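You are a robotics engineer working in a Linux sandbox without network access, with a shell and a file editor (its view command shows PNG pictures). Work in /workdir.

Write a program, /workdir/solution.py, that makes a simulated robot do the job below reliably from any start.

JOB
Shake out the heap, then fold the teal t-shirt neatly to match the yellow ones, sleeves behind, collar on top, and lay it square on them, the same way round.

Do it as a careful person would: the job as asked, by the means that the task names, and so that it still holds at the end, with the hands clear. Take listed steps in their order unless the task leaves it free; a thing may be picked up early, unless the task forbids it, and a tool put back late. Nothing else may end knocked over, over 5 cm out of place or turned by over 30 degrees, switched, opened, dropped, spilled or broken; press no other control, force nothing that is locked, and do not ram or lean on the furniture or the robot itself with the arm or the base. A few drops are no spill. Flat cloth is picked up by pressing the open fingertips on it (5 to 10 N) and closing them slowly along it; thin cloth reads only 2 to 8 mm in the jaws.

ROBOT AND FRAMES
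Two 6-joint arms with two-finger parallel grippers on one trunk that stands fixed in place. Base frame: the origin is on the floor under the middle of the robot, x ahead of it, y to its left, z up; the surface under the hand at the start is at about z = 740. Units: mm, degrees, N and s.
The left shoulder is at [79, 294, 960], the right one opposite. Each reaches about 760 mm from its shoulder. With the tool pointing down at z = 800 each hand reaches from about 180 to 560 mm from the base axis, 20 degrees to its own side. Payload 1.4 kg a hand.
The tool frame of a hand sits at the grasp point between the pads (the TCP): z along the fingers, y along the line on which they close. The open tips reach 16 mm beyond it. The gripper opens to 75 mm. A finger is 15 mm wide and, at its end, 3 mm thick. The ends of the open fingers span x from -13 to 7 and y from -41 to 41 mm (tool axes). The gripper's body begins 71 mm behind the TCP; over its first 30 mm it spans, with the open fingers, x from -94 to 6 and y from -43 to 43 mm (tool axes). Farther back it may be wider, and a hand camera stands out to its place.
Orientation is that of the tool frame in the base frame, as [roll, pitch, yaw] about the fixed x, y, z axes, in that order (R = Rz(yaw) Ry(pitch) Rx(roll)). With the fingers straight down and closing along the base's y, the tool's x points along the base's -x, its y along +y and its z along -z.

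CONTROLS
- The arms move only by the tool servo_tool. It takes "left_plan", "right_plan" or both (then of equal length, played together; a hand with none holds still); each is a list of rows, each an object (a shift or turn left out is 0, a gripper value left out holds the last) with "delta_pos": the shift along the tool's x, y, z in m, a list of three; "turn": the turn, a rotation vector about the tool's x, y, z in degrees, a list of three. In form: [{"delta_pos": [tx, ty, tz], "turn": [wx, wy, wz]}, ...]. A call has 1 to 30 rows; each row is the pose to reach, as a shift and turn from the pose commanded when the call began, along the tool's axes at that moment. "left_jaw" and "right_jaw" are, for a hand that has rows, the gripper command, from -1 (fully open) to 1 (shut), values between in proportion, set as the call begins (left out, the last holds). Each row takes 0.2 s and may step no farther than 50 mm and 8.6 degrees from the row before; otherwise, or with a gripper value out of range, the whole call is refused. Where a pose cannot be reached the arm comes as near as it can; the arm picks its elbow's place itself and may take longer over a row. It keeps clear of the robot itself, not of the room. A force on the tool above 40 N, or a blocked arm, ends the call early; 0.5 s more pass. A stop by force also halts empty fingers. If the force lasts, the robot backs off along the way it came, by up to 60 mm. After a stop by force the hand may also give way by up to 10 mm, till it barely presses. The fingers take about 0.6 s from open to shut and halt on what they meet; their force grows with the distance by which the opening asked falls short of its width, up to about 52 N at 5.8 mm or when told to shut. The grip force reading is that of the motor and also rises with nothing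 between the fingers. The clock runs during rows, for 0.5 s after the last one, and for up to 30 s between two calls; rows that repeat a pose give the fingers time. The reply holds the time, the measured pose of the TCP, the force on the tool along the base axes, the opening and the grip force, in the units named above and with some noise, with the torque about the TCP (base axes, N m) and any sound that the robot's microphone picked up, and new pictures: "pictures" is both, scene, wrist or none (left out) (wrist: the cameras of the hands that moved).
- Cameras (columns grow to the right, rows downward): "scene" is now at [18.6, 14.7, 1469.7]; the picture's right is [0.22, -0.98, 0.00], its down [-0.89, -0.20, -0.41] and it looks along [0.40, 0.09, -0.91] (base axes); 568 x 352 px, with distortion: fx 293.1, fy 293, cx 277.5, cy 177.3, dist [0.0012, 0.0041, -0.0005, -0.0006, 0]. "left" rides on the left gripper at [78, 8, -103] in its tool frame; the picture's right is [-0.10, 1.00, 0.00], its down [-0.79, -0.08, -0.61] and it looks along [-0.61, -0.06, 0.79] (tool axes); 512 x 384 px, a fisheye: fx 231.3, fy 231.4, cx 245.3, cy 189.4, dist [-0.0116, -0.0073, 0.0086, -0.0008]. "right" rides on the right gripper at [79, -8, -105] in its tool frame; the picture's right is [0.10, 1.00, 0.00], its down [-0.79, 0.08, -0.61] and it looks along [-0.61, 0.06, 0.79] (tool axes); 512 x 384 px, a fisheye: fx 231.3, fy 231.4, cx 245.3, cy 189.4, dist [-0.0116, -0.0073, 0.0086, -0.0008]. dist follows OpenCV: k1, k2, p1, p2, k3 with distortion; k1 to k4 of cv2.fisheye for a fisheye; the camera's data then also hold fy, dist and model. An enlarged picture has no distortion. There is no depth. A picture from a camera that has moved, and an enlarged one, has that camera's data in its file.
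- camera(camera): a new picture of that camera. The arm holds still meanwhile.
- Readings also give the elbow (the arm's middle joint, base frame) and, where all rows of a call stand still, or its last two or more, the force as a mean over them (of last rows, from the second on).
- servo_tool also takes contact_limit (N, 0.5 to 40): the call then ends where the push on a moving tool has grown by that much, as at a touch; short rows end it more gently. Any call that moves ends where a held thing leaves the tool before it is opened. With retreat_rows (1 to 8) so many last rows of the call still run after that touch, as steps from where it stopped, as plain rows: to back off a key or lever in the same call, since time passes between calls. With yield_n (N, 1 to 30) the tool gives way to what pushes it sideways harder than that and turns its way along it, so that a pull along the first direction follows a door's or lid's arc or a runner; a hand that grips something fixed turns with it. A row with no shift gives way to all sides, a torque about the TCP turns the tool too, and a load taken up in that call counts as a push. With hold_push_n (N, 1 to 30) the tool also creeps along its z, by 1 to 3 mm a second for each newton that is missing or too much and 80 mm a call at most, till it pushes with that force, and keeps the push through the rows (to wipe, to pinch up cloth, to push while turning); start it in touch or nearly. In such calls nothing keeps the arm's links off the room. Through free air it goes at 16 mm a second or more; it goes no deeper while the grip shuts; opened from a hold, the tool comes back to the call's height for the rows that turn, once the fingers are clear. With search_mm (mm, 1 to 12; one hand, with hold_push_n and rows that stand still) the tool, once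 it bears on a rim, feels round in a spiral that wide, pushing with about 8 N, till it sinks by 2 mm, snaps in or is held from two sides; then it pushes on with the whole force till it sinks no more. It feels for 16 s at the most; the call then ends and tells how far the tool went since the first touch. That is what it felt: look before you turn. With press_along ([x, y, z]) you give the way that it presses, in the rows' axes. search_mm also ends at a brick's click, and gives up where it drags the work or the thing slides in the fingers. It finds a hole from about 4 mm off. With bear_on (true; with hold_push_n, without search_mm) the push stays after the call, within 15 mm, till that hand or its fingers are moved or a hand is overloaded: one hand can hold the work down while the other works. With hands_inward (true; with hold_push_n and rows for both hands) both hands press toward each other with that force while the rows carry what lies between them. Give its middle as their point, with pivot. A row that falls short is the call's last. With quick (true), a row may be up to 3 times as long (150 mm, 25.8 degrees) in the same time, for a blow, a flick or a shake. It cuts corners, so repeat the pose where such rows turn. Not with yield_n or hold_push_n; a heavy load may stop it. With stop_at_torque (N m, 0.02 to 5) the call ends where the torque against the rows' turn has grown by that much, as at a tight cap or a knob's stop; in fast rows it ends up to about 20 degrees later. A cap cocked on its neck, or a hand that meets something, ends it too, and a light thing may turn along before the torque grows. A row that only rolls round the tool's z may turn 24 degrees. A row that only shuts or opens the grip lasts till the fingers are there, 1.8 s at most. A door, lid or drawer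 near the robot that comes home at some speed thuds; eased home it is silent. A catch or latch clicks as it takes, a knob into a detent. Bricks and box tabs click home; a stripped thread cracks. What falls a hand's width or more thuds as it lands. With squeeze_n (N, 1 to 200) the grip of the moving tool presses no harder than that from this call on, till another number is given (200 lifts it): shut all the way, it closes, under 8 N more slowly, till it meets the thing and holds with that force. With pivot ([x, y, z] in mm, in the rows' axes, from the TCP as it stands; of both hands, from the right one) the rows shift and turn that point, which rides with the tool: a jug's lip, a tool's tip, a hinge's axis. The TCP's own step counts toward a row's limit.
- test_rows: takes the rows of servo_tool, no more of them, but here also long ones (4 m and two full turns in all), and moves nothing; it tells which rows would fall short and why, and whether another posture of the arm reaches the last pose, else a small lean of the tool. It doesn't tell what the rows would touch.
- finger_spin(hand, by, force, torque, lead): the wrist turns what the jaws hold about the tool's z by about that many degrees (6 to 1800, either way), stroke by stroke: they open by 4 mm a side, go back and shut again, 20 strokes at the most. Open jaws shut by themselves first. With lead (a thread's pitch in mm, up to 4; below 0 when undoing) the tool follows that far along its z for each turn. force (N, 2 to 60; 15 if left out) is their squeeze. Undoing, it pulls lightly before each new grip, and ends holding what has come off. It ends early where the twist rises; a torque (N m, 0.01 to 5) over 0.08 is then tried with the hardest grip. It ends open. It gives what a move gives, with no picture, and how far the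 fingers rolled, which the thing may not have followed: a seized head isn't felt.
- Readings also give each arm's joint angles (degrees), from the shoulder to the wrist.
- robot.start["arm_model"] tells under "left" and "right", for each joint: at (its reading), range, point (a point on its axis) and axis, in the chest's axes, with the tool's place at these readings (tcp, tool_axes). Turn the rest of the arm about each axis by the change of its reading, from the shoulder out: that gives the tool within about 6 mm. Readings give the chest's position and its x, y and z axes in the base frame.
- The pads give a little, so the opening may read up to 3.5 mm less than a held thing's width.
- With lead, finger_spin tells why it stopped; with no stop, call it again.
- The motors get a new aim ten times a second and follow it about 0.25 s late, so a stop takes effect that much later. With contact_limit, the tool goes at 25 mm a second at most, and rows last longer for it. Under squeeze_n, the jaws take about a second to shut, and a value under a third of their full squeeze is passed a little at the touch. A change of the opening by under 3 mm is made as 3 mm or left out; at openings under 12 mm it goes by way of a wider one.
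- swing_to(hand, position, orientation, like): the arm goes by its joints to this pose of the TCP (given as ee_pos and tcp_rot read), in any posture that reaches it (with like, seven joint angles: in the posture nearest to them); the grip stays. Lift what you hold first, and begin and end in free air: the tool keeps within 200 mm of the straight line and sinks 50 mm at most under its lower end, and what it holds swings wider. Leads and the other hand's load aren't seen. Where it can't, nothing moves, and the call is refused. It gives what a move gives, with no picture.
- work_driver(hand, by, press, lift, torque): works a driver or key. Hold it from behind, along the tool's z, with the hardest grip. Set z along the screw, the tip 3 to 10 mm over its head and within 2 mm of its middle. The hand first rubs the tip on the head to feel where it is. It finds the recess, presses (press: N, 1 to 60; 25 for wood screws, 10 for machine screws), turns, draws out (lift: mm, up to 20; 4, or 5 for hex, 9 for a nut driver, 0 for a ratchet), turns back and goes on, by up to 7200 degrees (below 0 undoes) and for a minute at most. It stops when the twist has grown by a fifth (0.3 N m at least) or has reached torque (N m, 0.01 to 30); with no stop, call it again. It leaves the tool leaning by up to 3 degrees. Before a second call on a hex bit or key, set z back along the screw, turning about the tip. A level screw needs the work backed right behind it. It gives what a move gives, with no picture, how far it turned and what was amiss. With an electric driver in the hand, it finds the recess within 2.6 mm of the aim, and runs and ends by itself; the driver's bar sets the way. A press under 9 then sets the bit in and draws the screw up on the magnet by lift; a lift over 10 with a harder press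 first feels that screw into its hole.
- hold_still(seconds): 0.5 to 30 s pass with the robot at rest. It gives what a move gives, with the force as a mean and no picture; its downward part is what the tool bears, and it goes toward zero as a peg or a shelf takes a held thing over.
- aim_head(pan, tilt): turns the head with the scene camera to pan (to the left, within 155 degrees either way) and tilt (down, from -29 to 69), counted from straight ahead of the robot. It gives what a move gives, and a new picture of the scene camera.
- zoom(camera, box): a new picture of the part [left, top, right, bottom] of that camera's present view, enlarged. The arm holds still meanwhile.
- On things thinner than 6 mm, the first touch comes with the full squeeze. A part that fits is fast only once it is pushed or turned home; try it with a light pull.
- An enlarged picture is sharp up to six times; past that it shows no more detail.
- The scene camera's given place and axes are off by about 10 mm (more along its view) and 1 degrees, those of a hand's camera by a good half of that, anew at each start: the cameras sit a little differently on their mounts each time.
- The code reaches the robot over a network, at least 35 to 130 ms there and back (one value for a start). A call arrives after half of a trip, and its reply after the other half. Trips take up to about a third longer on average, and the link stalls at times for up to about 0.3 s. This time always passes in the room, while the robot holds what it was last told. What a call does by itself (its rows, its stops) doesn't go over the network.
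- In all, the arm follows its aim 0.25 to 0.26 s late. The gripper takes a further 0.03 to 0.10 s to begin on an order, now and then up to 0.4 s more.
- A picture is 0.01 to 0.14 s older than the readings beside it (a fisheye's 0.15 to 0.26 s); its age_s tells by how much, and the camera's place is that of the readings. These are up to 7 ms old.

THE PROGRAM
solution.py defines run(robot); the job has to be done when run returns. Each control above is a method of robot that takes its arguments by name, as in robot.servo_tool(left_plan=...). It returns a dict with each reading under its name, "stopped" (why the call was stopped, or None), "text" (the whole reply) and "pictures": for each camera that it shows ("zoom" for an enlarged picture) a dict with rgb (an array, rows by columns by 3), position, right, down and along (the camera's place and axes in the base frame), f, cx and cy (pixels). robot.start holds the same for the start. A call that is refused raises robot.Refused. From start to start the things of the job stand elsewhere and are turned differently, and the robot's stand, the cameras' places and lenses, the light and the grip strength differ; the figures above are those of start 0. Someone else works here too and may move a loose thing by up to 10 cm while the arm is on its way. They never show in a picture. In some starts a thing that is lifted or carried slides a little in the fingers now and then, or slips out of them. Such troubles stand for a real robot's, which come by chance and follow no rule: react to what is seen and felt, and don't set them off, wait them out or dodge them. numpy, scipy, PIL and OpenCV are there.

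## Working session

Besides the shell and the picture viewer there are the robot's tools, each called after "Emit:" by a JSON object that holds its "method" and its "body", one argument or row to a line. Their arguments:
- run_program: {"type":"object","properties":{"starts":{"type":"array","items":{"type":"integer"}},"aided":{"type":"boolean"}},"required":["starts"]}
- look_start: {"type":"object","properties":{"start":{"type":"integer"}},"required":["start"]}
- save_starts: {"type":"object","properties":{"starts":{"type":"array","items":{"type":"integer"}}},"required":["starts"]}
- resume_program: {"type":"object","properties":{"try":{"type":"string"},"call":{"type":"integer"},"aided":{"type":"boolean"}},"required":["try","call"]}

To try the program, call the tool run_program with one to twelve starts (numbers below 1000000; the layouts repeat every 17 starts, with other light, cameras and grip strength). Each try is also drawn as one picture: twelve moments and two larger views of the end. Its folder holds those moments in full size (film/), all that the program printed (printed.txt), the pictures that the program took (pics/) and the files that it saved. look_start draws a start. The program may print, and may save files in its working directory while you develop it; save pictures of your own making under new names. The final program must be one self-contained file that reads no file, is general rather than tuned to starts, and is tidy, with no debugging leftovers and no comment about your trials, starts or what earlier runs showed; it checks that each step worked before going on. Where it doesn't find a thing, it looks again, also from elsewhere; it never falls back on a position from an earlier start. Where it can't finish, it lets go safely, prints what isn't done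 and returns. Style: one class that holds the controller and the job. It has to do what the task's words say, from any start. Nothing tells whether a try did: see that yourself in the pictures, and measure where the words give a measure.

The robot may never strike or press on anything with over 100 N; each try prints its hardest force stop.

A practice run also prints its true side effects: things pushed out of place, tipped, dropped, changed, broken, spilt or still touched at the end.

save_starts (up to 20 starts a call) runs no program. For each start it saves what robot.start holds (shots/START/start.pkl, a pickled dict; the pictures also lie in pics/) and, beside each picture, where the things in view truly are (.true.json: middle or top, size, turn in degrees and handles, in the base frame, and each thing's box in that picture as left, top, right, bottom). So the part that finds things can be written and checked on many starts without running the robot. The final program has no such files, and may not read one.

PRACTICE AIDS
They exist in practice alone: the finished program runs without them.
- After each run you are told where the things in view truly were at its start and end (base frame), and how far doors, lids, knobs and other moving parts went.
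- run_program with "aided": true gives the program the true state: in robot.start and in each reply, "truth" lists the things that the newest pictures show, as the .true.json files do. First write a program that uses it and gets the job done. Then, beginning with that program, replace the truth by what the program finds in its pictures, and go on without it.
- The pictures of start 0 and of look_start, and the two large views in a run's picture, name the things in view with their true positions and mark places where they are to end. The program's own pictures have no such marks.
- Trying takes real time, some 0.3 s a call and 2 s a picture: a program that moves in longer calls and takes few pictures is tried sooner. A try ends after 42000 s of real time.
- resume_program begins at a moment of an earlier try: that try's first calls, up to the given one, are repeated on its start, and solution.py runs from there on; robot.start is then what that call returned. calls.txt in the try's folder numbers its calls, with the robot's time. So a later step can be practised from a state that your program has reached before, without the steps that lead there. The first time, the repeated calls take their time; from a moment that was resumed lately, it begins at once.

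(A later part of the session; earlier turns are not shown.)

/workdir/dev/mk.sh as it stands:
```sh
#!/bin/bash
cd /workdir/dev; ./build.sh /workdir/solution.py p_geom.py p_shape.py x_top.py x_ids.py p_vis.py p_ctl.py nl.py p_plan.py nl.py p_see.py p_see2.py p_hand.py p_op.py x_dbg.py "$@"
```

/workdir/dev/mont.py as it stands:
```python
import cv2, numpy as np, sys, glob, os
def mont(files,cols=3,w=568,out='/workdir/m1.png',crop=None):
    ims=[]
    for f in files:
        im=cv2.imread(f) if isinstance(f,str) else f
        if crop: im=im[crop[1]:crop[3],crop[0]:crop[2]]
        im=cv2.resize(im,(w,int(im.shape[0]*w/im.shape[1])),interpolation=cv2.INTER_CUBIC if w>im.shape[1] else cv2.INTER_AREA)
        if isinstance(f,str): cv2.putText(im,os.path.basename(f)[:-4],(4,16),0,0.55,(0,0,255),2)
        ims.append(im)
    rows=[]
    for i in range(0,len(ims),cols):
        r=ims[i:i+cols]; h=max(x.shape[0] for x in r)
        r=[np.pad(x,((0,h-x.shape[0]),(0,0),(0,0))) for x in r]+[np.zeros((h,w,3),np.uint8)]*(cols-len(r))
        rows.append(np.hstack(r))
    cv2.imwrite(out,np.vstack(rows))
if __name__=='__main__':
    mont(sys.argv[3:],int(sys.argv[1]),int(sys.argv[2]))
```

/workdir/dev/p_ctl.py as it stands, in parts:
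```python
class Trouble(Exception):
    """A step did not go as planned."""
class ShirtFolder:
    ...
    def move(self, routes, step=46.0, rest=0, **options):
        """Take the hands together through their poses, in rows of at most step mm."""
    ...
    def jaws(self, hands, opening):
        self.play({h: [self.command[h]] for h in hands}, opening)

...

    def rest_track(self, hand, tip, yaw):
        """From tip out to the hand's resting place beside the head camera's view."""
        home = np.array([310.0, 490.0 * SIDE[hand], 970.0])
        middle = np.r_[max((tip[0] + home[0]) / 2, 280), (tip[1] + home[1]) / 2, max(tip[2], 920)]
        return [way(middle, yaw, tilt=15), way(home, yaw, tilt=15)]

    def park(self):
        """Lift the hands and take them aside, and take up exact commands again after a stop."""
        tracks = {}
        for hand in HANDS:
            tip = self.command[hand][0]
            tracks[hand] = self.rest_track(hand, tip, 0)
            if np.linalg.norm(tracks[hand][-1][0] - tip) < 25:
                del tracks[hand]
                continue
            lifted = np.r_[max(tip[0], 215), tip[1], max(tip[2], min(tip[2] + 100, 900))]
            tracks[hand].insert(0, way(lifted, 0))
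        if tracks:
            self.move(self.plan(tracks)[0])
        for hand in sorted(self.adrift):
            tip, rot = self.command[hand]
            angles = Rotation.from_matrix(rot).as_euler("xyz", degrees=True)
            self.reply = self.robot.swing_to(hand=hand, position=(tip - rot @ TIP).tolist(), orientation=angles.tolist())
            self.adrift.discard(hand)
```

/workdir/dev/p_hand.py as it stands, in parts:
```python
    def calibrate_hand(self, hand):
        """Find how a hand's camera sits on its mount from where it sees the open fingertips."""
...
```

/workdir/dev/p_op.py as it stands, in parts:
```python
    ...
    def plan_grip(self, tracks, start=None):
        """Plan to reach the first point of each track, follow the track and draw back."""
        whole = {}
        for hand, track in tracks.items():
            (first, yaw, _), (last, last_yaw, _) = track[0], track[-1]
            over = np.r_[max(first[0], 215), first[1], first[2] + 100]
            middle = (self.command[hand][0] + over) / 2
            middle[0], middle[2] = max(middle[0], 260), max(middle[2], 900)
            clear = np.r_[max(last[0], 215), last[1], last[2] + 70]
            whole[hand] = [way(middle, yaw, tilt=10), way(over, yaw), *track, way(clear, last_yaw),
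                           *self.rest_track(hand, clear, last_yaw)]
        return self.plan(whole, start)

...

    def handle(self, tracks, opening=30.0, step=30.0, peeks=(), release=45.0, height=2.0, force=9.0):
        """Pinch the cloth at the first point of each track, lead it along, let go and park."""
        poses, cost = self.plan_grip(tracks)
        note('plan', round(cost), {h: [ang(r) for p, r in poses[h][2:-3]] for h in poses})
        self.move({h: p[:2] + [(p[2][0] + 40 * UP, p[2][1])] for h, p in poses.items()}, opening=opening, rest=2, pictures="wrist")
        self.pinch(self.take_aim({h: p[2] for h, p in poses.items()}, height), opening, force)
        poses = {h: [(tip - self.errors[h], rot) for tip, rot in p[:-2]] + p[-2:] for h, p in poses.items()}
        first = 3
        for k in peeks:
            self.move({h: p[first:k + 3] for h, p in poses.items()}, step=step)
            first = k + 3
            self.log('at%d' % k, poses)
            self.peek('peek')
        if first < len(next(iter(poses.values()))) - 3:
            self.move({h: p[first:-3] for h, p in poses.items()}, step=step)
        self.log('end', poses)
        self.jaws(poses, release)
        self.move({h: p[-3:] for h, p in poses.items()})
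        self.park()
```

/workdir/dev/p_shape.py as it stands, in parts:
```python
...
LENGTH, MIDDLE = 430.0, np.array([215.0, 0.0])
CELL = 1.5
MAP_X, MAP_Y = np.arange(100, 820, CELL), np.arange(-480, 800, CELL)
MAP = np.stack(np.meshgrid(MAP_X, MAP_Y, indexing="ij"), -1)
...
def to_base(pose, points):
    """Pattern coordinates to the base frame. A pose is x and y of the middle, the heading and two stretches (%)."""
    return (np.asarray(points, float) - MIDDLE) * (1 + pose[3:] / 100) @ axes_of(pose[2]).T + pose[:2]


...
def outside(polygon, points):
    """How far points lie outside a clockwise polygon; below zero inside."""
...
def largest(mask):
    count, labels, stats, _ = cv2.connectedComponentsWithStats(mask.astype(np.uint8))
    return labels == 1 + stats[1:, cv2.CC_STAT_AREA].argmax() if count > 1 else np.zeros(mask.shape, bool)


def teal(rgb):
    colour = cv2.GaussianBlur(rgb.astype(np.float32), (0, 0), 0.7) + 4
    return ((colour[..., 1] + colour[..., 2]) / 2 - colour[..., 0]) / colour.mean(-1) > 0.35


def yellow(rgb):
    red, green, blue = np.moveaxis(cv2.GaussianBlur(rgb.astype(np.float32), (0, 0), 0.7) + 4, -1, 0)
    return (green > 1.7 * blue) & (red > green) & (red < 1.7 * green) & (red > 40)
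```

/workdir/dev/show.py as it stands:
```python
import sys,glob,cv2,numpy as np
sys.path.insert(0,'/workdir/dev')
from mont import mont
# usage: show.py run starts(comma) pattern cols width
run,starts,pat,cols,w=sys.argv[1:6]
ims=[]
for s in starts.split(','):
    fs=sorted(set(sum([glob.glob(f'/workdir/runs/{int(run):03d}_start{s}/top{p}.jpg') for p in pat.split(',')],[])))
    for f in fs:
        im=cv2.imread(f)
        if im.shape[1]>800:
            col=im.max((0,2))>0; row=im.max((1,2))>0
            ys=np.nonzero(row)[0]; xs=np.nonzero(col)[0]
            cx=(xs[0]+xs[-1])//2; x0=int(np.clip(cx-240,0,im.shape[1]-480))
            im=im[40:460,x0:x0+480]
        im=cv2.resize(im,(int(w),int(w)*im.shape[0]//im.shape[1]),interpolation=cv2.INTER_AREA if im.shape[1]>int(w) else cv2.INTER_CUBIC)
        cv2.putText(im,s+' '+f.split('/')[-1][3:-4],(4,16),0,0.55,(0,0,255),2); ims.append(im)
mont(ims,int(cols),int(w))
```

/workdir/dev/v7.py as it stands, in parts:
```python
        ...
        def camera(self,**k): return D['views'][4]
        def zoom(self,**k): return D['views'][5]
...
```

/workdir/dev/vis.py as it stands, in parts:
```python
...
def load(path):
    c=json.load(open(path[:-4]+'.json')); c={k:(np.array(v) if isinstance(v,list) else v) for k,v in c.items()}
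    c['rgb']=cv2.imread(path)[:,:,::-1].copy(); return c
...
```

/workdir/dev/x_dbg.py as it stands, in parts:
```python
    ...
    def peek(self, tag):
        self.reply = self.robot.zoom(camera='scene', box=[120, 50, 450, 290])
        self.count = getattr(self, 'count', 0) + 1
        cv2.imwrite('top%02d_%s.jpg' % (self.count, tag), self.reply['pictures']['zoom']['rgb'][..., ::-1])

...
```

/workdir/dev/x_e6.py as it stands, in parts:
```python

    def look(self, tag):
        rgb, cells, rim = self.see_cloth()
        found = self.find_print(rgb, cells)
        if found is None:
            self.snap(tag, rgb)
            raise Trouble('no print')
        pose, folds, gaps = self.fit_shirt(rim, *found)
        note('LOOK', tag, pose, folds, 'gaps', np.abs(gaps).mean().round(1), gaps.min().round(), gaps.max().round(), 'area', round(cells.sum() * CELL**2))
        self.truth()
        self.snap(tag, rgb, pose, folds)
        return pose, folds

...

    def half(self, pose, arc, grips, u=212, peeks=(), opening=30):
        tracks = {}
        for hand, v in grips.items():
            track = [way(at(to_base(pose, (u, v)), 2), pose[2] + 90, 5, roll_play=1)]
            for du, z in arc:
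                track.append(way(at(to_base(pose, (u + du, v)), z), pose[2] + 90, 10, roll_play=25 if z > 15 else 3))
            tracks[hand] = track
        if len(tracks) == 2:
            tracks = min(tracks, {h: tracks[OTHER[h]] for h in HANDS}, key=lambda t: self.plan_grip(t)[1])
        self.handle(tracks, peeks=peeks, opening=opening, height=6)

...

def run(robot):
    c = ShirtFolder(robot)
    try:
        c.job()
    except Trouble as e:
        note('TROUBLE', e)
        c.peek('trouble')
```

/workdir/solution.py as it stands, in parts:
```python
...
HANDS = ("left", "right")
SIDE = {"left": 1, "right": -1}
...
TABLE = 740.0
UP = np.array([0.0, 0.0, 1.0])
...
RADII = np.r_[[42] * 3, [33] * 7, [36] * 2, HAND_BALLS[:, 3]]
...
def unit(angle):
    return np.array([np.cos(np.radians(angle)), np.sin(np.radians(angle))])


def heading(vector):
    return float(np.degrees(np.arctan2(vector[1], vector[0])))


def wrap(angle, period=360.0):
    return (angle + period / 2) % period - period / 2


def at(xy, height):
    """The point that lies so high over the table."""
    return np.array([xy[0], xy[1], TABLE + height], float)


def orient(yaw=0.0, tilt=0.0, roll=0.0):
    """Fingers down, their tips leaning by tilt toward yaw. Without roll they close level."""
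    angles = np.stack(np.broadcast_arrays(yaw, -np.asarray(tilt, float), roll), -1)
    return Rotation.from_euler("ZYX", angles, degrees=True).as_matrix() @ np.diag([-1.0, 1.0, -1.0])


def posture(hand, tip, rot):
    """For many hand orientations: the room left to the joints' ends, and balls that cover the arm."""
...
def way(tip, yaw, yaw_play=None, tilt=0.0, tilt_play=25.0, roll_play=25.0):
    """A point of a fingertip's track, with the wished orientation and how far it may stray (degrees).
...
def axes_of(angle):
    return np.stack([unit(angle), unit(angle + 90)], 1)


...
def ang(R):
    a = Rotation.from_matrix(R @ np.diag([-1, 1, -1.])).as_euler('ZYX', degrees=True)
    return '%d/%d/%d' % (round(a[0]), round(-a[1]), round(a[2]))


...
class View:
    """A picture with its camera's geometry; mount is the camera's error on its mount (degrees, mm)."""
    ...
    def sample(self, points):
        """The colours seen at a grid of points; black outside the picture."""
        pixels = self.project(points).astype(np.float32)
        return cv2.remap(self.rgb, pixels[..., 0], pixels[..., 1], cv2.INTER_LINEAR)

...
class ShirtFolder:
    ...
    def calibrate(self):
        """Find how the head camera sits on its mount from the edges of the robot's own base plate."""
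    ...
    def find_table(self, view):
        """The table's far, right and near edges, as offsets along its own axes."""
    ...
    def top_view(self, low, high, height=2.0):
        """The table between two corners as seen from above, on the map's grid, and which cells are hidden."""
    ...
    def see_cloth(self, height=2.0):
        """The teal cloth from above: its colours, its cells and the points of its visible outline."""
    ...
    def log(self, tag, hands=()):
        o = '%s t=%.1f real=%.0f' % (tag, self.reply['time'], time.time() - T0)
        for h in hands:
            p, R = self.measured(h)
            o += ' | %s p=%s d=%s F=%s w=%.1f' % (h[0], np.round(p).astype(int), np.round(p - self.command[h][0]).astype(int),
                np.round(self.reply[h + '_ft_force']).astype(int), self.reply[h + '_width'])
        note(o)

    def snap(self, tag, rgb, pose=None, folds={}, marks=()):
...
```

View /workdir/m1.png

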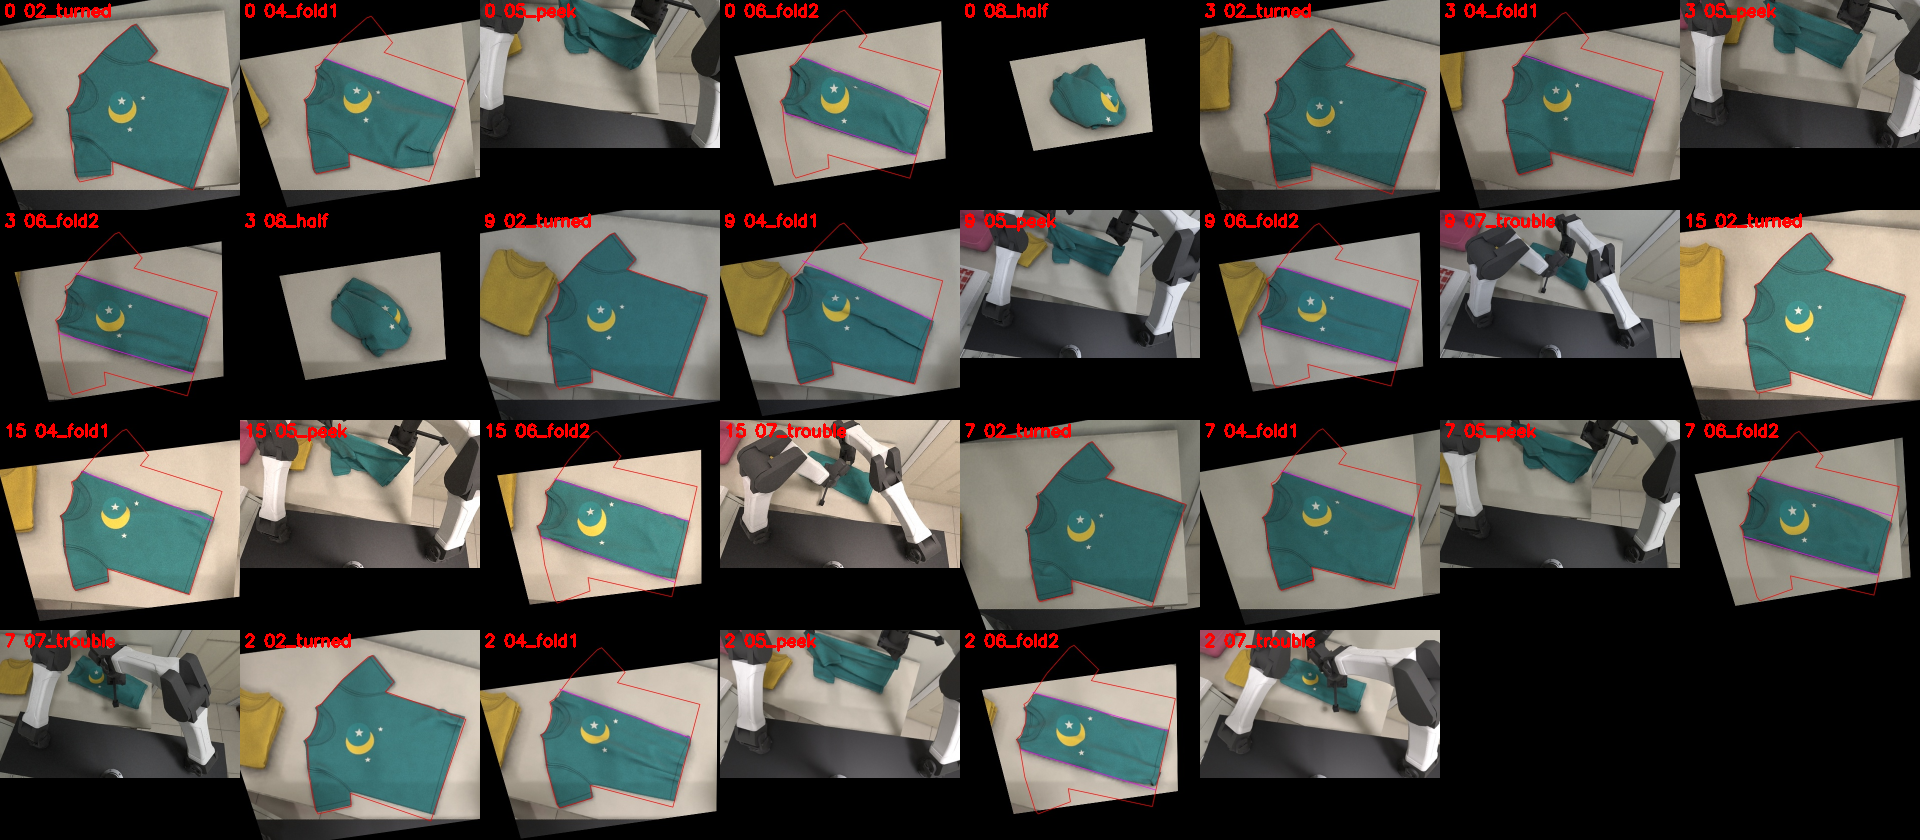

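```bash
cd /workdir; python3 - <<'E'
import cv2,sys,glob,numpy as np
sys.path.insert(0,'dev')
from mont import mont
ims=[]
for s in (0,3,9,15,7,2):
    fs=sorted(glob.glob(f'runs/010_start{s}/pics/*zoom.png'))
    ims.append(fs[5])
print(ims)
mont(ims,3,620)
E
grep -A14 "LOOK fold2" runs/010_start9/log.txt | cut -c1-330; grep plan runs/010_start{15,7,2}/log.txt | cut -c1-330 | awk 'NR%4==0'
```

```text
['runs/010_start0/pics/052_zoom.png', 'runs/010_start3/pics/053_zoom.png', 'runs/010_start9/pics/063_zoom.png', 'runs/010_start15/pics/052_zoom.png', 'runs/010_start7/pics/060_zoom.png', 'runs/010_start2/pics/060_zoom.png']
LOOK fold2 [442.3  32.2  75.5  -1.6  -2. ] {1: array([95. , 86.9]), -1: array([ 76.8, 101.4])} gaps 1.4 -11.0 3.0 area 75978
  truth {'centre': [445.0, 51.0, 748.0], 'top_z': 766.0, 'own_corners': [[358.0, -162.0, 742.0], [390.0, -158.0, 742.0], [444.0, 179.0, 741.0], [526.0, 134.0, 749.0]], 'lies_open': 0.5, 'neck': [487.0, 238.0, 742.0]}
plan 98 {'left': ['-15/40/0', '-15/35/-10', '-15/20/-10', '-15/15/-10', '-15/15/-10', '-15/15/-10', '-15/20/-10', '-15/35/-10', '-15/40/0'], 'right': ['-15/15/0', '-15/5/20', '-15/10/30', '-15/15/40', '-15/20/50', '-15/20/40', '-15/10/30', '-15/0/20', '-15/0/0']}
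  aim l (array([-4. ,  1.6,  2.7]), array([-3.2, -2.7, -0.8])) (np.float64(0.7078651685393258), 89)
  aim r (array([3.8, 0.4, 0.1]), array([-0.9,  0.1, -2. ])) (np.float64(0.6243093922651933), 181)
SHORT None ["right hand out of reach, approached as far as the arm can: row 1 (row 1: the arm can't take that pose from this posture; short by 6.0 mm and 0.0 degrees)"]
 low t=107.5 real=1330 | l p=[394  53 755] d=[ 9 40 14] F=[-10  20  18] w=29.4 | r p=[510  -6 769] d=[  8 -53  25] F=[  1 -15   8] w=30.4
SHORT stopped in row 4 (left hand): the force on the tool passed its limit at 45 N (the readings are from after the stop) (hand on the other arm); the commanded pose is now the measured one ["right hand out of reach, approached as far as the arm can: row 4 (row 4: the arm can't take that pose from this posture; short by 14.0 mm 
TROUBLE stopped in row 4 (left hand): the force on the tool passed its limit at 45 N (the readings are from after the stop) (hand on the other arm); the commanded pose is now the measured one
runs/010_start15/log.txt:plan 81 {'left': ['-13/40/0', '-13/35/-10', '-13/20/-10', '-13/15/-10', '-13/15/-10', '-13/15/-10', '-13/20/-10', '-13/35/-10', '-13/40/0'], 'right': ['-13/20/0', '-13/15/20', '-13/15/30', '-13/20/40', '-13/30/40', '-13/25/40', '-13/15/30', '-13/10/20', '-13/10/0']}
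runs/010_start7/log.txt:plan 80 {'left': ['-13/5/0', '-23/10/-20', '-13/10/-20', '-13/20/-20', '-13/20/-10', '-13/15/-10', '-13/10/-10', '-13/5/-10', '-13/10/0'], 'right': ['-13/40/0', '-13/25/10', '-13/20/20', '-13/25/30', '-13/35/40', '-13/35/30', '-13/40/20', '-13/40/10', '-13/45/0']}
runs/010_start2/log.txt:plan 87 {'left': ['-12/10/0', '-22/10/-20', '-22/15/-20', '-22/20/-20', '-12/20/-20', '-22/20/-20', '-22/15/-20', '-22/15/-20', '-12/20/0'], 'right': ['-12/40/0', '-12/25/10', '-12/15/10', '-12/15/20', '-12/20/30', '-12/25/20', '-12/25/10', '-12/30/10', '-12/45/0']}
```

View /workdir/m1.png

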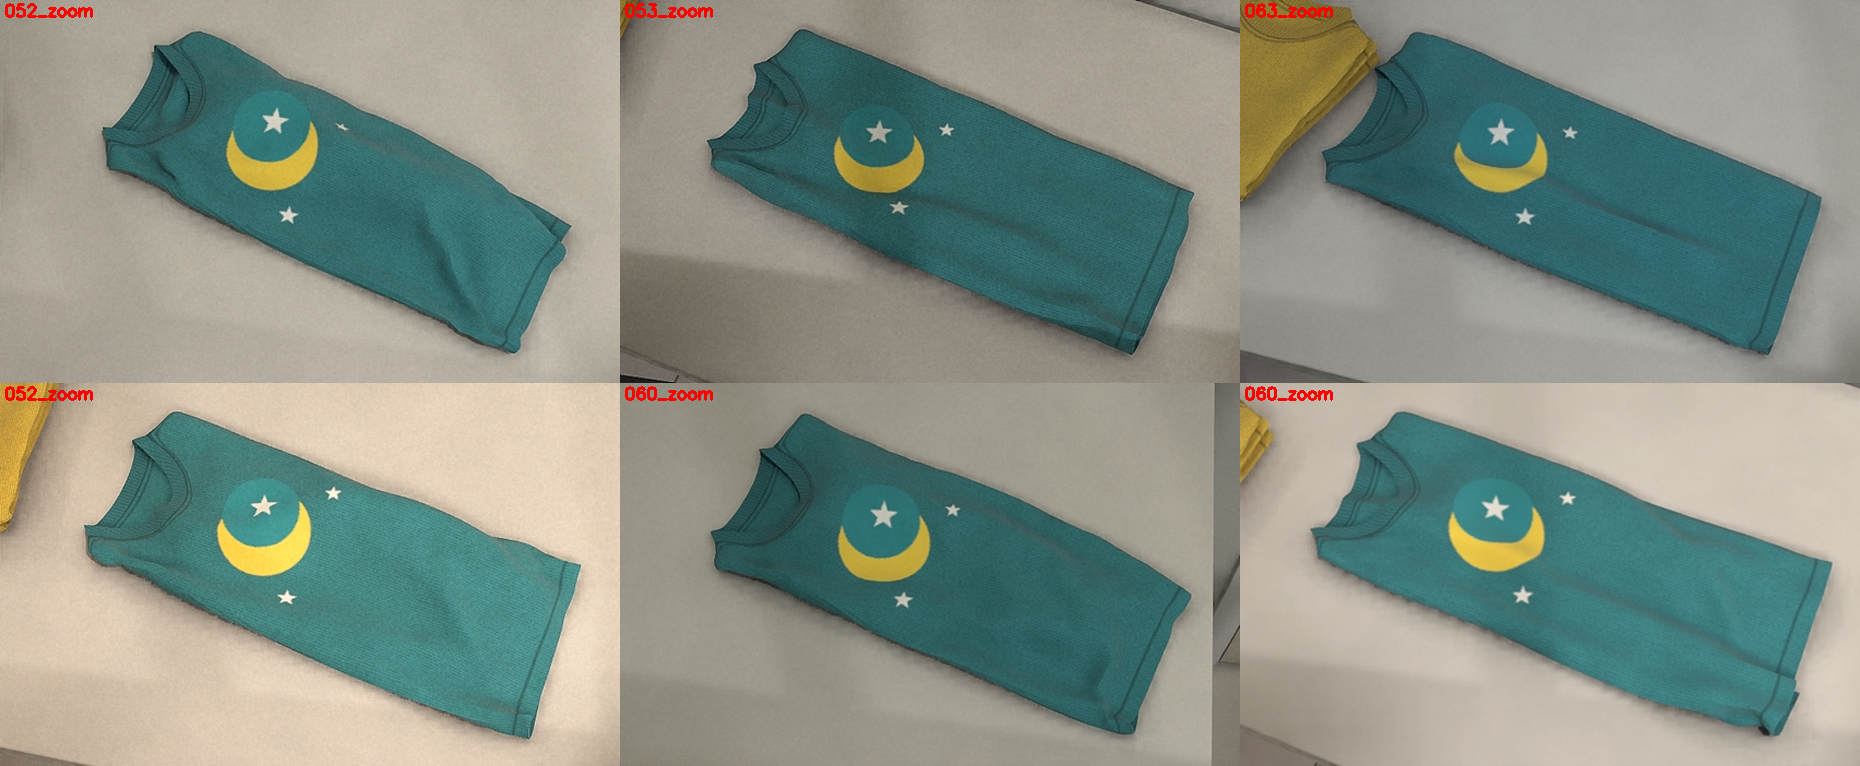

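```bash
cd /workdir; grep -n "" runs/010_start9/calls.txt | sed -n '46,57p' | cut -d: -f2 | tr '\n' ';'; echo; for s in 15 7 2 3; do grep -E "camera" runs/010_start$s/calls.txt | tr '\n' ';'; echo; done; cd dev; cat > v8.py <<'E'
exec(open('../solution.py').read())
import pickle
from mont import mont
ims=[]
for s in [0,1,2,3,5,7,9,10,12,13,15,16]:
    D=pickle.load(open(f'../runs/007_start{s}/data.pkl','rb'))
    class Rb:
        start=D['start']; it=iter([3,1,0])
        def aim_head(self,**k): return D['views'][next(self.it)]
    c=ShirtFolder(Rb()); c.calibrate()
    T=[t for t in D['start']['truth'] if 'yellow' in t['name']]; T.sort(key=lambda t:-t['centre'][2])
    G=np.stack(np.meshgrid(np.arange(160,-160,-1.),np.arange(160,-160,-1.),indexing='ij'),-1)
    A=axes_of(T[0]['yaw']+90); B=G@A.T+T[0]['centre'][:2]
    im=View(D['views'][1]['pictures']['scene'],c.mount).sample(np.dstack([B,np.full(B.shape[:2],778.)]))[...,::-1].copy()
    cv2.rectangle(im,(160-94,160-114),(160+94,160+114),(255,0,0),1); ims.append(im)
    print(s,(np.array(T[1]['centre'][:2])-T[0]['centre'][:2])@A if len(T)>1 else None,end=' ')
mont(ims,6,320)
E
python3 v8.py
```

```text
46 88.4 s servo_tool;47 88.6 s zoom;48 91.2 s servo_tool;49 92.6 s servo_tool;50 95.7 s servo_tool;51 95.8 s camera;52 96.0 s zoom;53 105.5 s servo_tool;54 106.6 s servo_tool;55 107.5 s servo_tool;56 109.0 s servo_tool;57 109.1 s zoom;
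5 9.9 s camera;16 34.0 s camera;29 58.9 s camera;42 83.2 s camera;
5 10.6 s camera;22 44.7 s camera;35 69.9 s camera;48 94.8 s camera;
5 10.2 s camera;22 45.6 s camera;35 71.9 s camera;48 97.3 s camera;
5 9.6 s camera;16 37.3 s camera;29 63.7 s camera;42 88.7 s camera;55 114.2 s camera;
0 [8.6 0.4] 1 [12.6  9.6] 2 [10.5  3.4] 3 [12.3  8.6] 5 [9.4 3.4] 7 [10.5  3.9] 9 [8.7 2.4] 10 [9.7 3.3] 12 [7.8 2. ] 13 [12.3 10.4] 15 [12.1  7.8] 16 None 
```

View /workdir/m1.png

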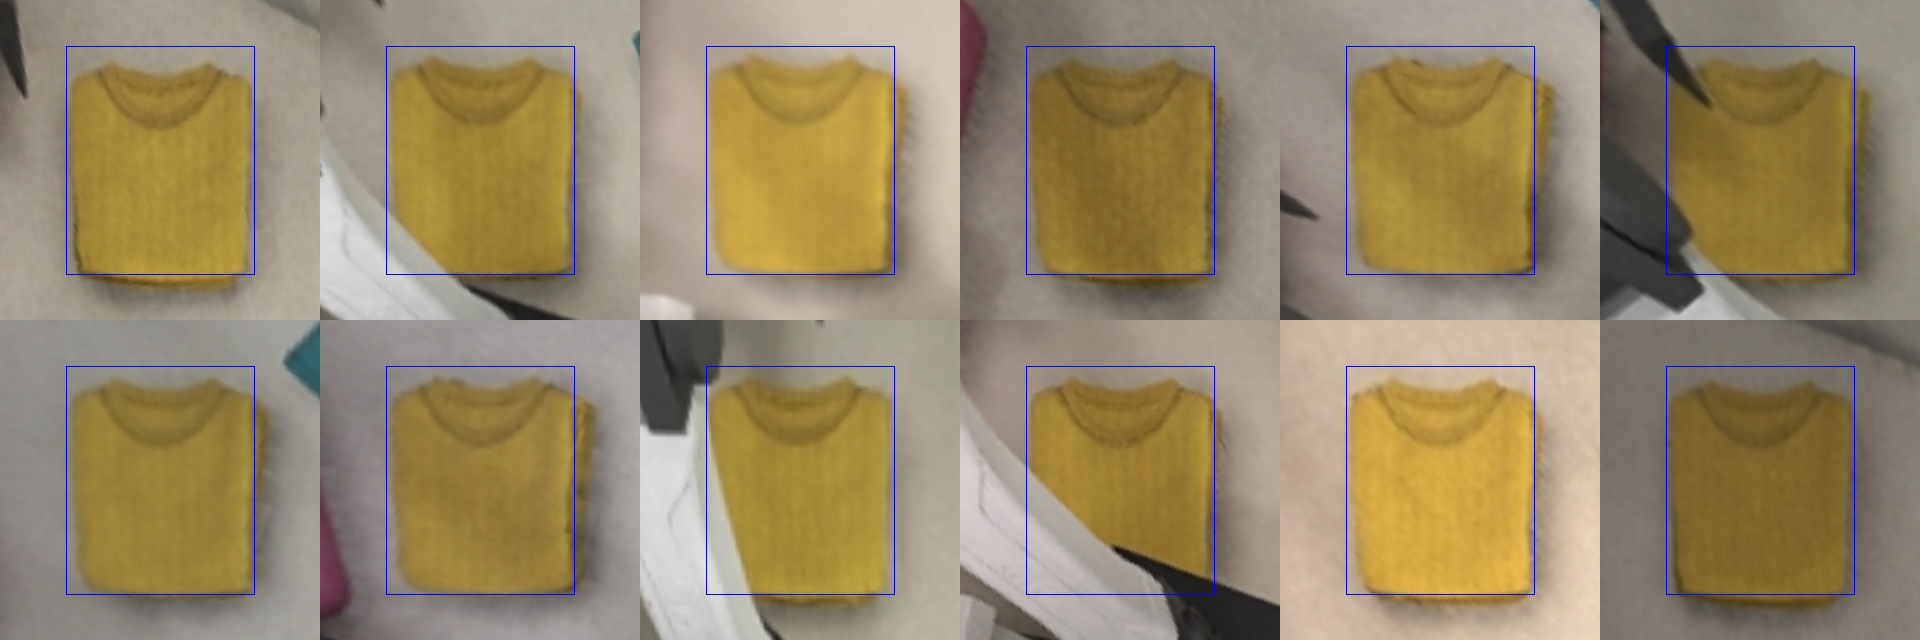

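```bash
cd /workdir/dev; python3 - <<'E'
s=open('p_shape.py').read()
if 'HALF_PILE' not in s:
    s=s.replace("CELL = 1.5",'''# The outline of a folded t-shirt on the pile, about its middle, and the pile's height.
HALF_PILE = np.array([[-114, 70], [-100, 83], [0, 89], [75, 91], [86, 80], [89, 62], [98, 50], [90, 25], [88, 0]], float)
PILE, PILE_HEIGHT = np.vstack([HALF_PILE, HALF_PILE[-2::-1] * [1, -1]]), 40.0
CELL = 1.5''')
    open('p_shape.py','w').write(s)
E
cat > p_pile.py <<'E'

    def face(self, spot):
        """Turn the head to a spot on the table."""
        tilt = np.degrees(np.arctan2(730, np.hypot(*spot)))
        self.reply = self.robot.aim_head(pan=round(heading(spot)), tilt=round(min(tilt + 4, 69)))
        self.head = View(self.reply["pictures"]["scene"], self.mount)

    def rough_pile(self, view):
        """The map cells that show the yellow pile; the yellow in the teal shirt's print is left out."""
        rgb = view.sample(np.dstack([MAP, np.full(MAP.shape[:2], TABLE + PILE_HEIGHT - 2)]))
        on_table = np.abs(MAP @ self.table_axes[:, 0] - self.table_far + 270) < 275
        return largest(yellow(rgb) & on_table & ~ndimage.binary_fill_holes(teal(rgb)))

    @staticmethod
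    def fit_pile(rgb, cells, hidden):
        """The middle of the top yellow shirt and the heading of its collar, and the share of its outline that fits."""
        rim = max(cv2.findContours(cells.astype(np.uint8), cv2.RETR_EXTERNAL, cv2.CHAIN_APPROX_NONE)[0], key=len)[::3, 0, ::-1]
        rim = MAP[tuple(rim[~ndimage.binary_dilation(hidden, iterations=4)[tuple(rim.T)]].T)]
        seen = MAP[cells][::40]

        def gaps(pose, points):
            return outside(PILE, (points - pose[:2]) @ axes_of(pose[2]))

        def misfit(pose, scale):
            return np.r_[np.arctan(gaps(pose, rim) / scale), np.maximum(gaps(pose, seen) - 10, 0) / 20]

        def collar(pose):
            angles = np.linspace(-55, 55, 23)
            arcs = [np.c_[96 - radius * np.cos(np.radians(angles)), radius * np.sin(np.radians(angles))] for radius in np.arange(48, 78, 2.0)]
            places = (np.array(arcs) @ axes_of(pose[2]).T + pose[:2] - MAP[0, 0]) / CELL
            shade = np.median(ndimage.map_coordinates(np.log(rgb[..., 0] + 5.0), np.moveaxis(places, -1, 0), order=1), axis=1)
            return ((shade[:-6] + shade[6:]) / 2 - shade[3:-3]).max()

        fits = []
        for angle in range(-180, 180, 45):
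            pose = np.r_[MAP[cells].mean(0) + 10 * unit(angle), angle]
            for scale in (15.0, 4.0):
                fit = least_squares(misfit, pose, args=(scale,), max_nfev=15)
                pose = fit.x
            fits.append((fit.cost / len(rim) - 3 * collar(pose), pose, collar(pose)))
        fits.sort(key=lambda fit: fit[0])
        _, pose, _ = fits[0]
        note('pile', [(round(a, 2), round(wrap(b[2])), round(c, 3)) for a, b, c in fits[:4]])
        return np.r_[pose[:2], wrap(pose[2])], (np.abs(gaps(pose, rim)) < 6).sum() * 3 * CELL / 700

    def find_pile(self):
        self.face((400, 400))
        cells = self.rough_pile(self.head)
        if cells.sum() * CELL**2 < 6000:
            raise Trouble("the yellow pile is not in view")
        centre = MAP[cells].mean(0)
        self.park(centre)
        self.face(centre)
        rgb, hidden = self.top_view(centre - 190, centre + 190, PILE_HEIGHT - 2)
        pile, share = self.fit_pile(rgb, ndimage.binary_fill_holes(largest(yellow(rgb))), hidden)
        note('PILE', pile, share, [t for t in self.reply.get('truth', []) if 'yellow' in t['name']][:1])
        self.snap('pile', rgb, marks=PILE @ axes_of(pile[2]).T + pile[:2])
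        return pile
E
python3 - <<'E'
s=open('p_ctl.py').read()
a=s.index("    def rest_track")
s=s[:a]+'''    def resting_place(self, hand, watched=None):
        """Where the hand waits: aside, or wherever its arm hides the least of a watched spot from the head."""
        places = [np.array([310.0, 490.0 * SIDE[hand], 970.0])]
        if watched is None or hand == "right":
            return places[0]
        places += [np.array([x, y, z], float) for x, y, z in ((250, 570, 980), (350, 200, 990), (330, 80, 990), (280, -20, 960))]
        eye = self.head.position

        def in_sight(place):
            balls = posture(hand, place, orient(heading(place - [60, 300, 0]), 15)[None])[1][0]
            scale = (eye[2] - TABLE - PILE_HEIGHT) / (eye[2] - balls[:, 2])
            shadows = eye[:2] + (balls[:, :2] - eye[:2]) * scale[:, None]
            return np.maximum(170 - np.linalg.norm(shadows - watched, axis=1) + RADII * scale, 0).sum()

        return min(places, key=in_sight)

    def rest_track(self, hand, tip, yaw, watched=None):
        """From tip out to the hand's resting place."""
        home = self.resting_place(hand, watched)
        middle = np.r_[max((tip[0] + home[0]) / 2, 280), (tip[1] + home[1]) / 2, max(tip[2], 920)]
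        return [way(middle, yaw, tilt=15), way(home, yaw, tilt=15)]

    def park(self, watched=None):
        """Lift the hands and take them aside, and take up exact commands again after a stop."""
        tracks = {}
        for hand in HANDS:
            tip = self.command[hand][0]
            tracks[hand] = self.rest_track(hand, tip, 0, watched)
'''+s[s.index("            if np.linalg.norm(tracks[hand][-1][0] - tip) < 25:"):]
open('p_ctl.py','w').write(s)
s=open('p_op.py').read()
s=s.replace("way(over, yaw), *track,","way(over, yaw), way(first + 40 * UP, yaw), *track,")
s=s.replace("whole[hand] = [way(middle, yaw, tilt=10), way(over, yaw), way(first + 40 * UP, yaw), *track,","whole[hand] = [way(middle, yaw, tilt=10), way(over, yaw), (first + 40 * UP, yaw, wish), *track,")
s=s.replace("(first, yaw, _), (last","(first, yaw, wish), (last")
s=s.replace("self.move({h: p[:2] + [(p[2][0] + 40 * UP, p[2][1])] for h, p in poses.items()}, opening=opening, rest=2, pictures=\"wrist\")","self.move({h: p[:3] for h, p in poses.items()}, opening=opening, rest=2, pictures=\"wrist\")\n        poses = {h: p[1:] for h, p in poses.items()}")
s=s.replace("poses[h][2:-3]","poses[h][3:-3]")
s=s.replace("release=45.0, height=2.0, force=9.0):","release=45.0, height=2.0, force=9.0, watched=None):").replace("        self.move({h: p[-3:] for h, p in poses.items()})\n        self.park()","        self.move({h: p[-3:None if watched is None else -2] for h, p in poses.items()})\n        self.park(watched)")
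open('p_op.py','w').write(s)
s=open('mk.sh').read()
if 'p_pile' not in s: open('mk.sh','w').write(s.replace('p_hand.py','p_hand.py p_pile.py'))
s=open('x_e6.py').read()
open('x_base.py','w').write(s[:s.index("    def half(")].replace("def look(self, tag):\n        rgb, cells, rim = self.see_cloth()","def look(self, tag, height=2.0):\n        rgb, cells, rim = self.see_cloth(height)")+'''    def setup(self):
        for h in HANDS:
            if h not in self.reply['pictures']:
                self.jaws([h], 75)
                self.reply = self.robot.camera(camera=h)
            self.calibrate_hand(h)
        self.park()
        self.head = self.calibrate()
        self.find_table(self.head)

''')
open('x_run.py','w').write(s[s.index("\n\ndef run(robot)"):])
E
cat > x_e7.py <<'E'
    def half(self, pose, folds, goal, u=212, inset=12, opening=40, peeks=()):
        """goal: middle of the fold edge and the collar's heading"""
        tracks = {}
        edges = {h: folds[SIDE[h]][0] + (folds[SIDE[h]][1] - folds[SIDE[h]][0]) * u / LENGTH for h in HANDS}
        spots = {h: to_base(pose, (u, SIDE[h] * (edges[h] - inset))) for h in HANDS}
        middle = (spots['left'] + spots['right']) / 2
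        w = np.linalg.norm(spots['left'] - spots['right']) / 2 - 3
        a0, a1 = pose[2], goal[2]
        far = goal[:2] + 235 * unit(a1)
        path = [(middle, a0, 60), (middle, a0, 150), (middle, a0, 245), ((middle + far) / 2, (a0 + a1) / 2, 255), (far, a1, 245)]
        path += [(goal[:2] + d * unit(a1), a1, z) for d, z in ((215, 205), (150, 150), (75, 80), (20, 35), (0, 15))]
        for h in HANDS:
            tracks[h] = [way(at(spots[h], 1), a0, 8, roll_play=1)]
            tracks[h] += [way(at(c + SIDE[h] * w * unit(a + 90), z), a, 10, roll_play=25 if z > 40 else 8, tilt_play=40) for c, a, z in path]
        self.handle(tracks, peeks=peeks, opening=opening, height=6, release=55)

    def job(self):
        self.setup()
        pose, folds = self.look('strip', 6)
        self.half(pose, folds, np.array([300, 40, 15.]), peeks=(3, 7))
        self.look('half', 15)
        self.find_pile()
E
./mk.sh x_base.py x_e7.py x_run.py
cat > v9.py <<'E'
exec(open('../solution.py').read())
import pickle
note=lambda *a:print(*a)
for s in [0,1,2,3,5,7,9,10,12,13,15,16]:
    D=pickle.load(open(f'../runs/007_start{s}/data.pkl','rb'))
    class Rb:
        start=D['start']; it=iter([3,1,0])
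        def aim_head(self,**k): return D['views'][next(self.it)]
        def zoom(self,**k): return dict(pictures=dict(zoom=D['views'][1]['pictures']['scene']))
    c=ShirtFolder(Rb()); c.find_table(c.calibrate()); c.head=View(D['views'][1]['pictures']['scene'],c.mount)
    T=[t for t in D['start']['truth'] if 'yellow' in t['name']]; T.sort(key=lambda t:-t['centre'][2])
    t=time.time(); cells=c.rough_pile(c.head); ce=MAP[cells].mean(0); rgb,hid=c.top_view(ce-190,ce+190,38)
    p,sh=c.fit_pile(rgb,cells,hid); print('  ',s,p-np.r_[T[0]['centre'][:2],T[0]['yaw']+90],round(sh,2),c.resting_place('left',ce),round(time.time()-t,1))
c.park=lambda *a:None
c.command={h:(c.resting_place(h),orient(0,15)) for h in HANDS}
c.handle=lambda tr,**k:(lambda P:print(round(P[1]),{h:[ang(r) for _,r in P[0][h]] for h in HANDS}))(c.plan_grip(tr))
c.table_axes=np.eye(2); c.table_far=700; c.table_near=180
for x in (440,400):
  c.half(np.array([x,32,75.,0,0]),{1:(90,90),-1:(90,90)},np.array([300,40,15.]))
E
python3 v9.py
```

```text
pile [(np.float64(-0.07), 32, np.float64(0.077)), (np.float64(-0.07), 32, np.float64(0.077)), (np.float64(0.24), -151, np.float64(0.007)), (np.float64(0.24), -151, np.float64(0.007))]
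   0 [-5.1 -3.7 -0.5] 0.87 [250. 570. 980.] 0.8
pile [(np.float64(-0.03), 17, np.float64(0.058)), (np.float64(-0.03), 17, np.float64(0.058)), (np.float64(0.29), -167, np.float64(0.006)), (np.float64(0.29), -167, np.float64(0.006))]
   1 [ 0.2 -3.3 -1.1] 0.83 [250. 570. 980.] 0.7
pile [(np.float64(-0.04), -14, np.float64(0.053)), (np.float64(-0.04), -14, np.float64(0.053)), (np.float64(0.28), 162, np.float64(0.004)), (np.float64(0.28), 162, np.float64(0.004))]
   2 [ 0.3 -4.2 -0.9] 0.93 [310. 490. 970.] 0.8
pile [(np.float64(-0.16), 1, np.float64(0.096)), (np.float64(-0.16), 1, np.float64(0.096)), (np.float64(-0.16), 1, np.float64(0.096)), (np.float64(0.27), 176, np.float64(0.01))]
   3 [-3.9 -4.1 -0.9] 0.99 [310. 490. 970.] 0.8
pile [(np.float64(-0.02), -20, np.float64(0.059)), (np.float64(-0.02), -20, np.float64(0.059)), (np.float64(0.27), 158, np.float64(0.014)), (np.float64(0.27), 158, np.float64(0.014))]
   5 [-1.2 -7.5 -0.2] 0.86 [250. 570. 980.] 0.8
pile [(np.float64(0.15), 5, np.float64(0.033)), (np.float64(0.16), 5, np.float64(0.031)), (np.float64(0.33), -180, np.float64(0.005)), (np.float64(0.34), 179, np.float64(0.002))]
   7 [-2.2 -7.5 -0.7] 0.85 [250. 570. 980.] 0.8
pile [(np.float64(-0.03), -23, np.float64(0.047)), (np.float64(-0.03), -23, np.float64(0.047)), (np.float64(0.29), 155, np.float64(0.005)), (np.float64(0.3), 155, np.float64(0.005))]
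   9 [-3.5 -6.4 -0.8] 0.91 [310. 490. 970.] 0.7
pile [(np.float64(0.04), -30, np.float64(0.054)), (np.float64(0.04), -30, np.float64(0.054)), (np.float64(0.29), 151, np.float64(0.009)), (np.float64(0.29), 151, np.float64(0.009))]
   10 [-4.5 -8.5  0.2] 0.8 [310. 490. 970.] 0.8
pile [(np.float64(0.15), 46, np.float64(0.064)), (np.float64(0.15), 46, np.float64(0.064)), (np.float64(0.15), 46, np.float64(0.064)), (np.float64(0.34), -138, np.float64(0.007))]
   12 [-2.2  0.4 -0.4] 0.57 [250. 570. 980.] 0.8
pile [(np.float64(0.0), 19, np.float64(0.074)), (np.float64(0.0), 19, np.float64(0.074)), (np.float64(0.41), -165, np.float64(-0.003)), (np.float64(0.41), -165, np.float64(-0.003))]
   13 [ 0.4 -2.9 -0.8] 0.58 [250. 570. 980.] 0.6
pile [(np.float64(-0.02), 1, np.float64(0.053)), (np.float64(-0.02), 1, np.float64(0.053)), (np.float64(-0.02), 1, np.float64(0.053)), (np.float64(0.28), 175, np.float64(0.006))]
   15 [-2.8 -4.1 -0.1] 1.02 [310. 490. 970.] 0.8
pile [(np.float64(-0.0), 8, np.float64(0.061)), (np.float64(-0.0), 8, np.float64(0.061)), (np.float64(0.23), -175, np.float64(0.007)), (np.float64(0.23), -175, np.float64(0.007))]
   16 [-5.7 -1.5 -0.7] 1.0 [310. 490. 970.] 0.8
30 {'left': ['35/5/0', '55/0/0', '75/-5/0', '75/-5/0', '75/-5/0', '75/-5/0', '75/-5/-10', '45/5/-10', '15/15/-10', '15/10/0', '15/5/0', '15/0/0', '15/0/0', '15/0/0', '15/0/0', '15/5/0', '15/5/0'], 'right': ['35/20/0', '55/25/0', '75/20/0', '75/20/0', '75/25/0', '75/30/0', '75/40/0', '45/40/0', '15/45/0', '15/35/0', '15/25/0', '15/20/0', '15/20/0', '15/20/0', '15/20/0', '15/20/0', '15/20/0']}
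30 {'left': ['35/10/0', '55/5/0', '65/0/0', '75/-10/0', '75/-10/0', '75/-10/0', '75/-10/0', '45/0/-10', '15/15/-10', '15/10/0', '15/5/0', '15/0/0', '15/0/0', '15/0/0', '15/0/0', '15/5/0', '15/5/0'], 'right': ['35/15/0', '55/15/0', '75/15/0', '75/15/0', '75/20/0', '75/25/0', '75/35/0', '45/40/0', '15/45/0', '15/35/0', '15/25/0', '15/20/0', '15/20/0', '15/20/0', '15/20/0', '15/20/0', '15/20/0']}
```

Emit:
{"method": "resume_program", "body": {
  "try": "runs/010_start9",
  "call": 50,
  "aided": true
}}

```text
start 9: the program crashed; ended at 97 s after 2 calls; force stops 0; side effects: none; picture: runs/011_start9/film.png
truly, at the start (base frame, mm): teal t-shirt middle [451.0, -39.0, 742.0], its own corners (two of the hem, then the upper outer ends) [[243.0, 156.0, 742.0], [200.0, -174.0, 742.0], [532.0, -304.0, 743.0], [598.0, 196.0, 743.0]], the middle of its top edge [652.0, -65.0, 742.0], 100% lying open; folded yellow t-shirt middle [499.0, 355.0, 771.0], turned -112.0 degrees; folded yellow t-shirt middle [508.0, 354.0, 750.0], turned -115.0 degrees
truly, at the end (base frame, mm): teal t-shirt middle [445.0, 51.0, 748.0], its own corners (two of the hem, then the upper outer ends) [[358.0, -162.0, 742.0], [390.0, -158.0, 742.0], [444.0, 179.0, 741.0], [526.0, 134.0, 749.0]], the middle of its top edge [487.0, 238.0, 742.0], 50% lying open; tea towel middle [89.0, 612.0, 913.0], its own corners [[242.0, 480.0, 911.0], [240.0, 485.0, 913.0], [234.0, 484.0, 914.0], [229.0, 485.0, 916.0]], 27% lying open; folded yellow t-shirt middle [499.0, 355.0, 771.0], turned -112.0 degrees; folded yellow t-shirt middle [508.0, 354.0, 750.0], turned -115.0 degrees; blender speed dial middle [173.0, 823.0, 995.0], turned to 0.0 degrees (shut 0.0, open 120.0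); washing basket middle [576.0, 742.0, 782.0], turned -96.0 degrees
truly, parts that move: blender speed dial turns from 0 (shut) to 120 (open) degrees: 0 at the start, 0 to 0 on the way, 0 at the end
Traceback (most recent call last):
  File "solution.py", line 876, in run
    c.job()
    ~~~~~^^
  File "solution.py", line 866, in job
    self.setup()
    ~~~~~~~~~~^^
  File "solution.py", line 844, in setup
    self.calibrate_hand(h)
    ~~~~~~~~~~~~~~~~~~~^^^
  File "solution.py", line 567, in calibrate_hand
    picture, (tip, rot) = self.reply["pictures"][hand], self.measured(hand)
                                                        ~~~~~~~~~~~~~^^^^^^
  File "solution.py", line 234, in measured
    rot = Rotation.from_euler("xyz", self.reply[hand + "_tcp_rot"], degrees=True).as_matrix()
                                     ~~~~~~~~~~^^^^^^^^^^^^^^^^^^^
KeyError: 'left_tcp_rot'
```

```bash
cd /workdir; ls runs | tail -3; R=$(ls -d runs/011*); grep -v truth $R/log.txt | cut -c1-250; python3 dev/show.py 11 9 '*' 3 600
```

```text
010_start7
010_start9
011_start9grep: runs/011_start9/log.txt: No such file or directory
Traceback (most recent call last):
  File "/workdir/dev/show.py", line 18, in <module>
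    mont(ims,int(cols),int(w))
    ~~~~^^^^^^^^^^^^^^^^^^^^^^
  File "/workdir/dev/mont.py", line 15, in mont
    cv2.imwrite(out,np.vstack(rows))
                    ~~~~~~~~~^^^^^^
ValueError: need at least one array to concatenate
```

```bash
cd /workdir/dev; sed -i 's/self.reply = self.robot.camera(/self.reply = self.reply | self.robot.camera(/; s/self.reply = self.robot.zoom(/self.reply = self.reply | self.robot.zoom(/' p_*.py x_*.py; ./mk.sh x_base.py x_e7.py x_run.py
```

```text
(no output)
```

Emit:
{"method": "resume_program", "body": {
  "try": "runs/010_start9",
  "call": 50,
  "aided": true
}}

```text
start 9: the program crashed; ended at 112 s after 10 calls; force stops 0; side effects: none; picture: runs/012_start9/film.png
truly, at the start (base frame, mm): teal t-shirt middle [451.0, -39.0, 742.0], its own corners (two of the hem, then the upper outer ends) [[243.0, 156.0, 742.0], [200.0, -174.0, 742.0], [532.0, -304.0, 743.0], [598.0, 196.0, 743.0]], the middle of its top edge [652.0, -65.0, 742.0], 100% lying open; folded yellow t-shirt middle [499.0, 355.0, 771.0], turned -112.0 degrees; folded yellow t-shirt middle [508.0, 354.0, 750.0], turned -115.0 degrees
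truly, at the end (base frame, mm): teal t-shirt middle [445.0, 51.0, 748.0], its own corners (two of the hem, then the upper outer ends) [[358.0, -162.0, 742.0], [390.0, -158.0, 742.0], [444.0, 179.0, 741.0], [526.0, 134.0, 749.0]], the middle of its top edge [487.0, 238.0, 742.0], 50% lying open; folded yellow t-shirt middle [499.0, 355.0, 771.0], turned -112.0 degrees; folded yellow t-shirt middle [508.0, 354.0, 750.0], turned -115.0 degrees
truly, parts that move: blender speed dial turns from 0 (shut) to 120 (open) degrees: 0 at the start, 0 to 0 on the way, 0 at the end
Traceback (most recent call last):
  File "solution.py", line 876, in run
    c.job()
    ~~~~~^^
  File "solution.py", line 868, in job
    self.half(pose, folds, np.array([300, 40, 15.]), peeks=(3, 7))
    ~~~~~~~~~^^^^^^^^^^^^^^^^^^^^^^^^^^^^^^^^^^^^^^^^^^^^^^^^^^^^^
  File "solution.py", line 863, in half
    self.handle(tracks, peeks=peeks, opening=opening, height=6, release=55)
    ~~~~~~~~~~~^^^^^^^^^^^^^^^^^^^^^^^^^^^^^^^^^^^^^^^^^^^^^^^^^^^^^^^^^^^^
  File "solution.py", line 758, in handle
    self.pinch(self.take_aim({h: p[2] for h, p in poses.items()}, height), opening, force)
               ~~~~~~~~~~~~~^^^^^^^^^^^^^^^^^^^^^^^^^^^^^^^^^^^^^^^^^^^^^
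  File "solution.py", line 716, in take_aim
    seen = self.locate(hand, height)
  File "solution.py", line 591, in locate
    view, tip = View(self.reply["pictures"][hand], self.hand_mounts[hand]), self.measured(hand)[0]
                                                   ~~~~~~~~~~~~~~~~^^^^^^
KeyError: 'left'
```

```bash
cd /workdir; R=$(ls -d runs/012*); grep -v truth $R/log.txt | cut -c1-250; python3 dev/show.py 12 9 '*' 3 600
```

```text
LOOK strip [440.1  31.8  75.6  -2.1  -2.1] {1: array([94.7, 86.3]), -1: array([ 76.2, 100.8])} gaps 1.5 -10.0 4.0 area 75116
plan 17 {'left': ['76/-5/0', '76/-5/0', '76/-5/0', '76/-5/-10', '45/5/-10', '15/15/-10', '15/10/0', '15/5/0', '15/0/0', '15/0/0', '15/0/0'], 'right': ['76/20/0', '76/25/0', '76/30/0', '76/40/0', '45/40/0', '15/45/0', '15/35/0', '15/25/0', '15/20/0', 
```

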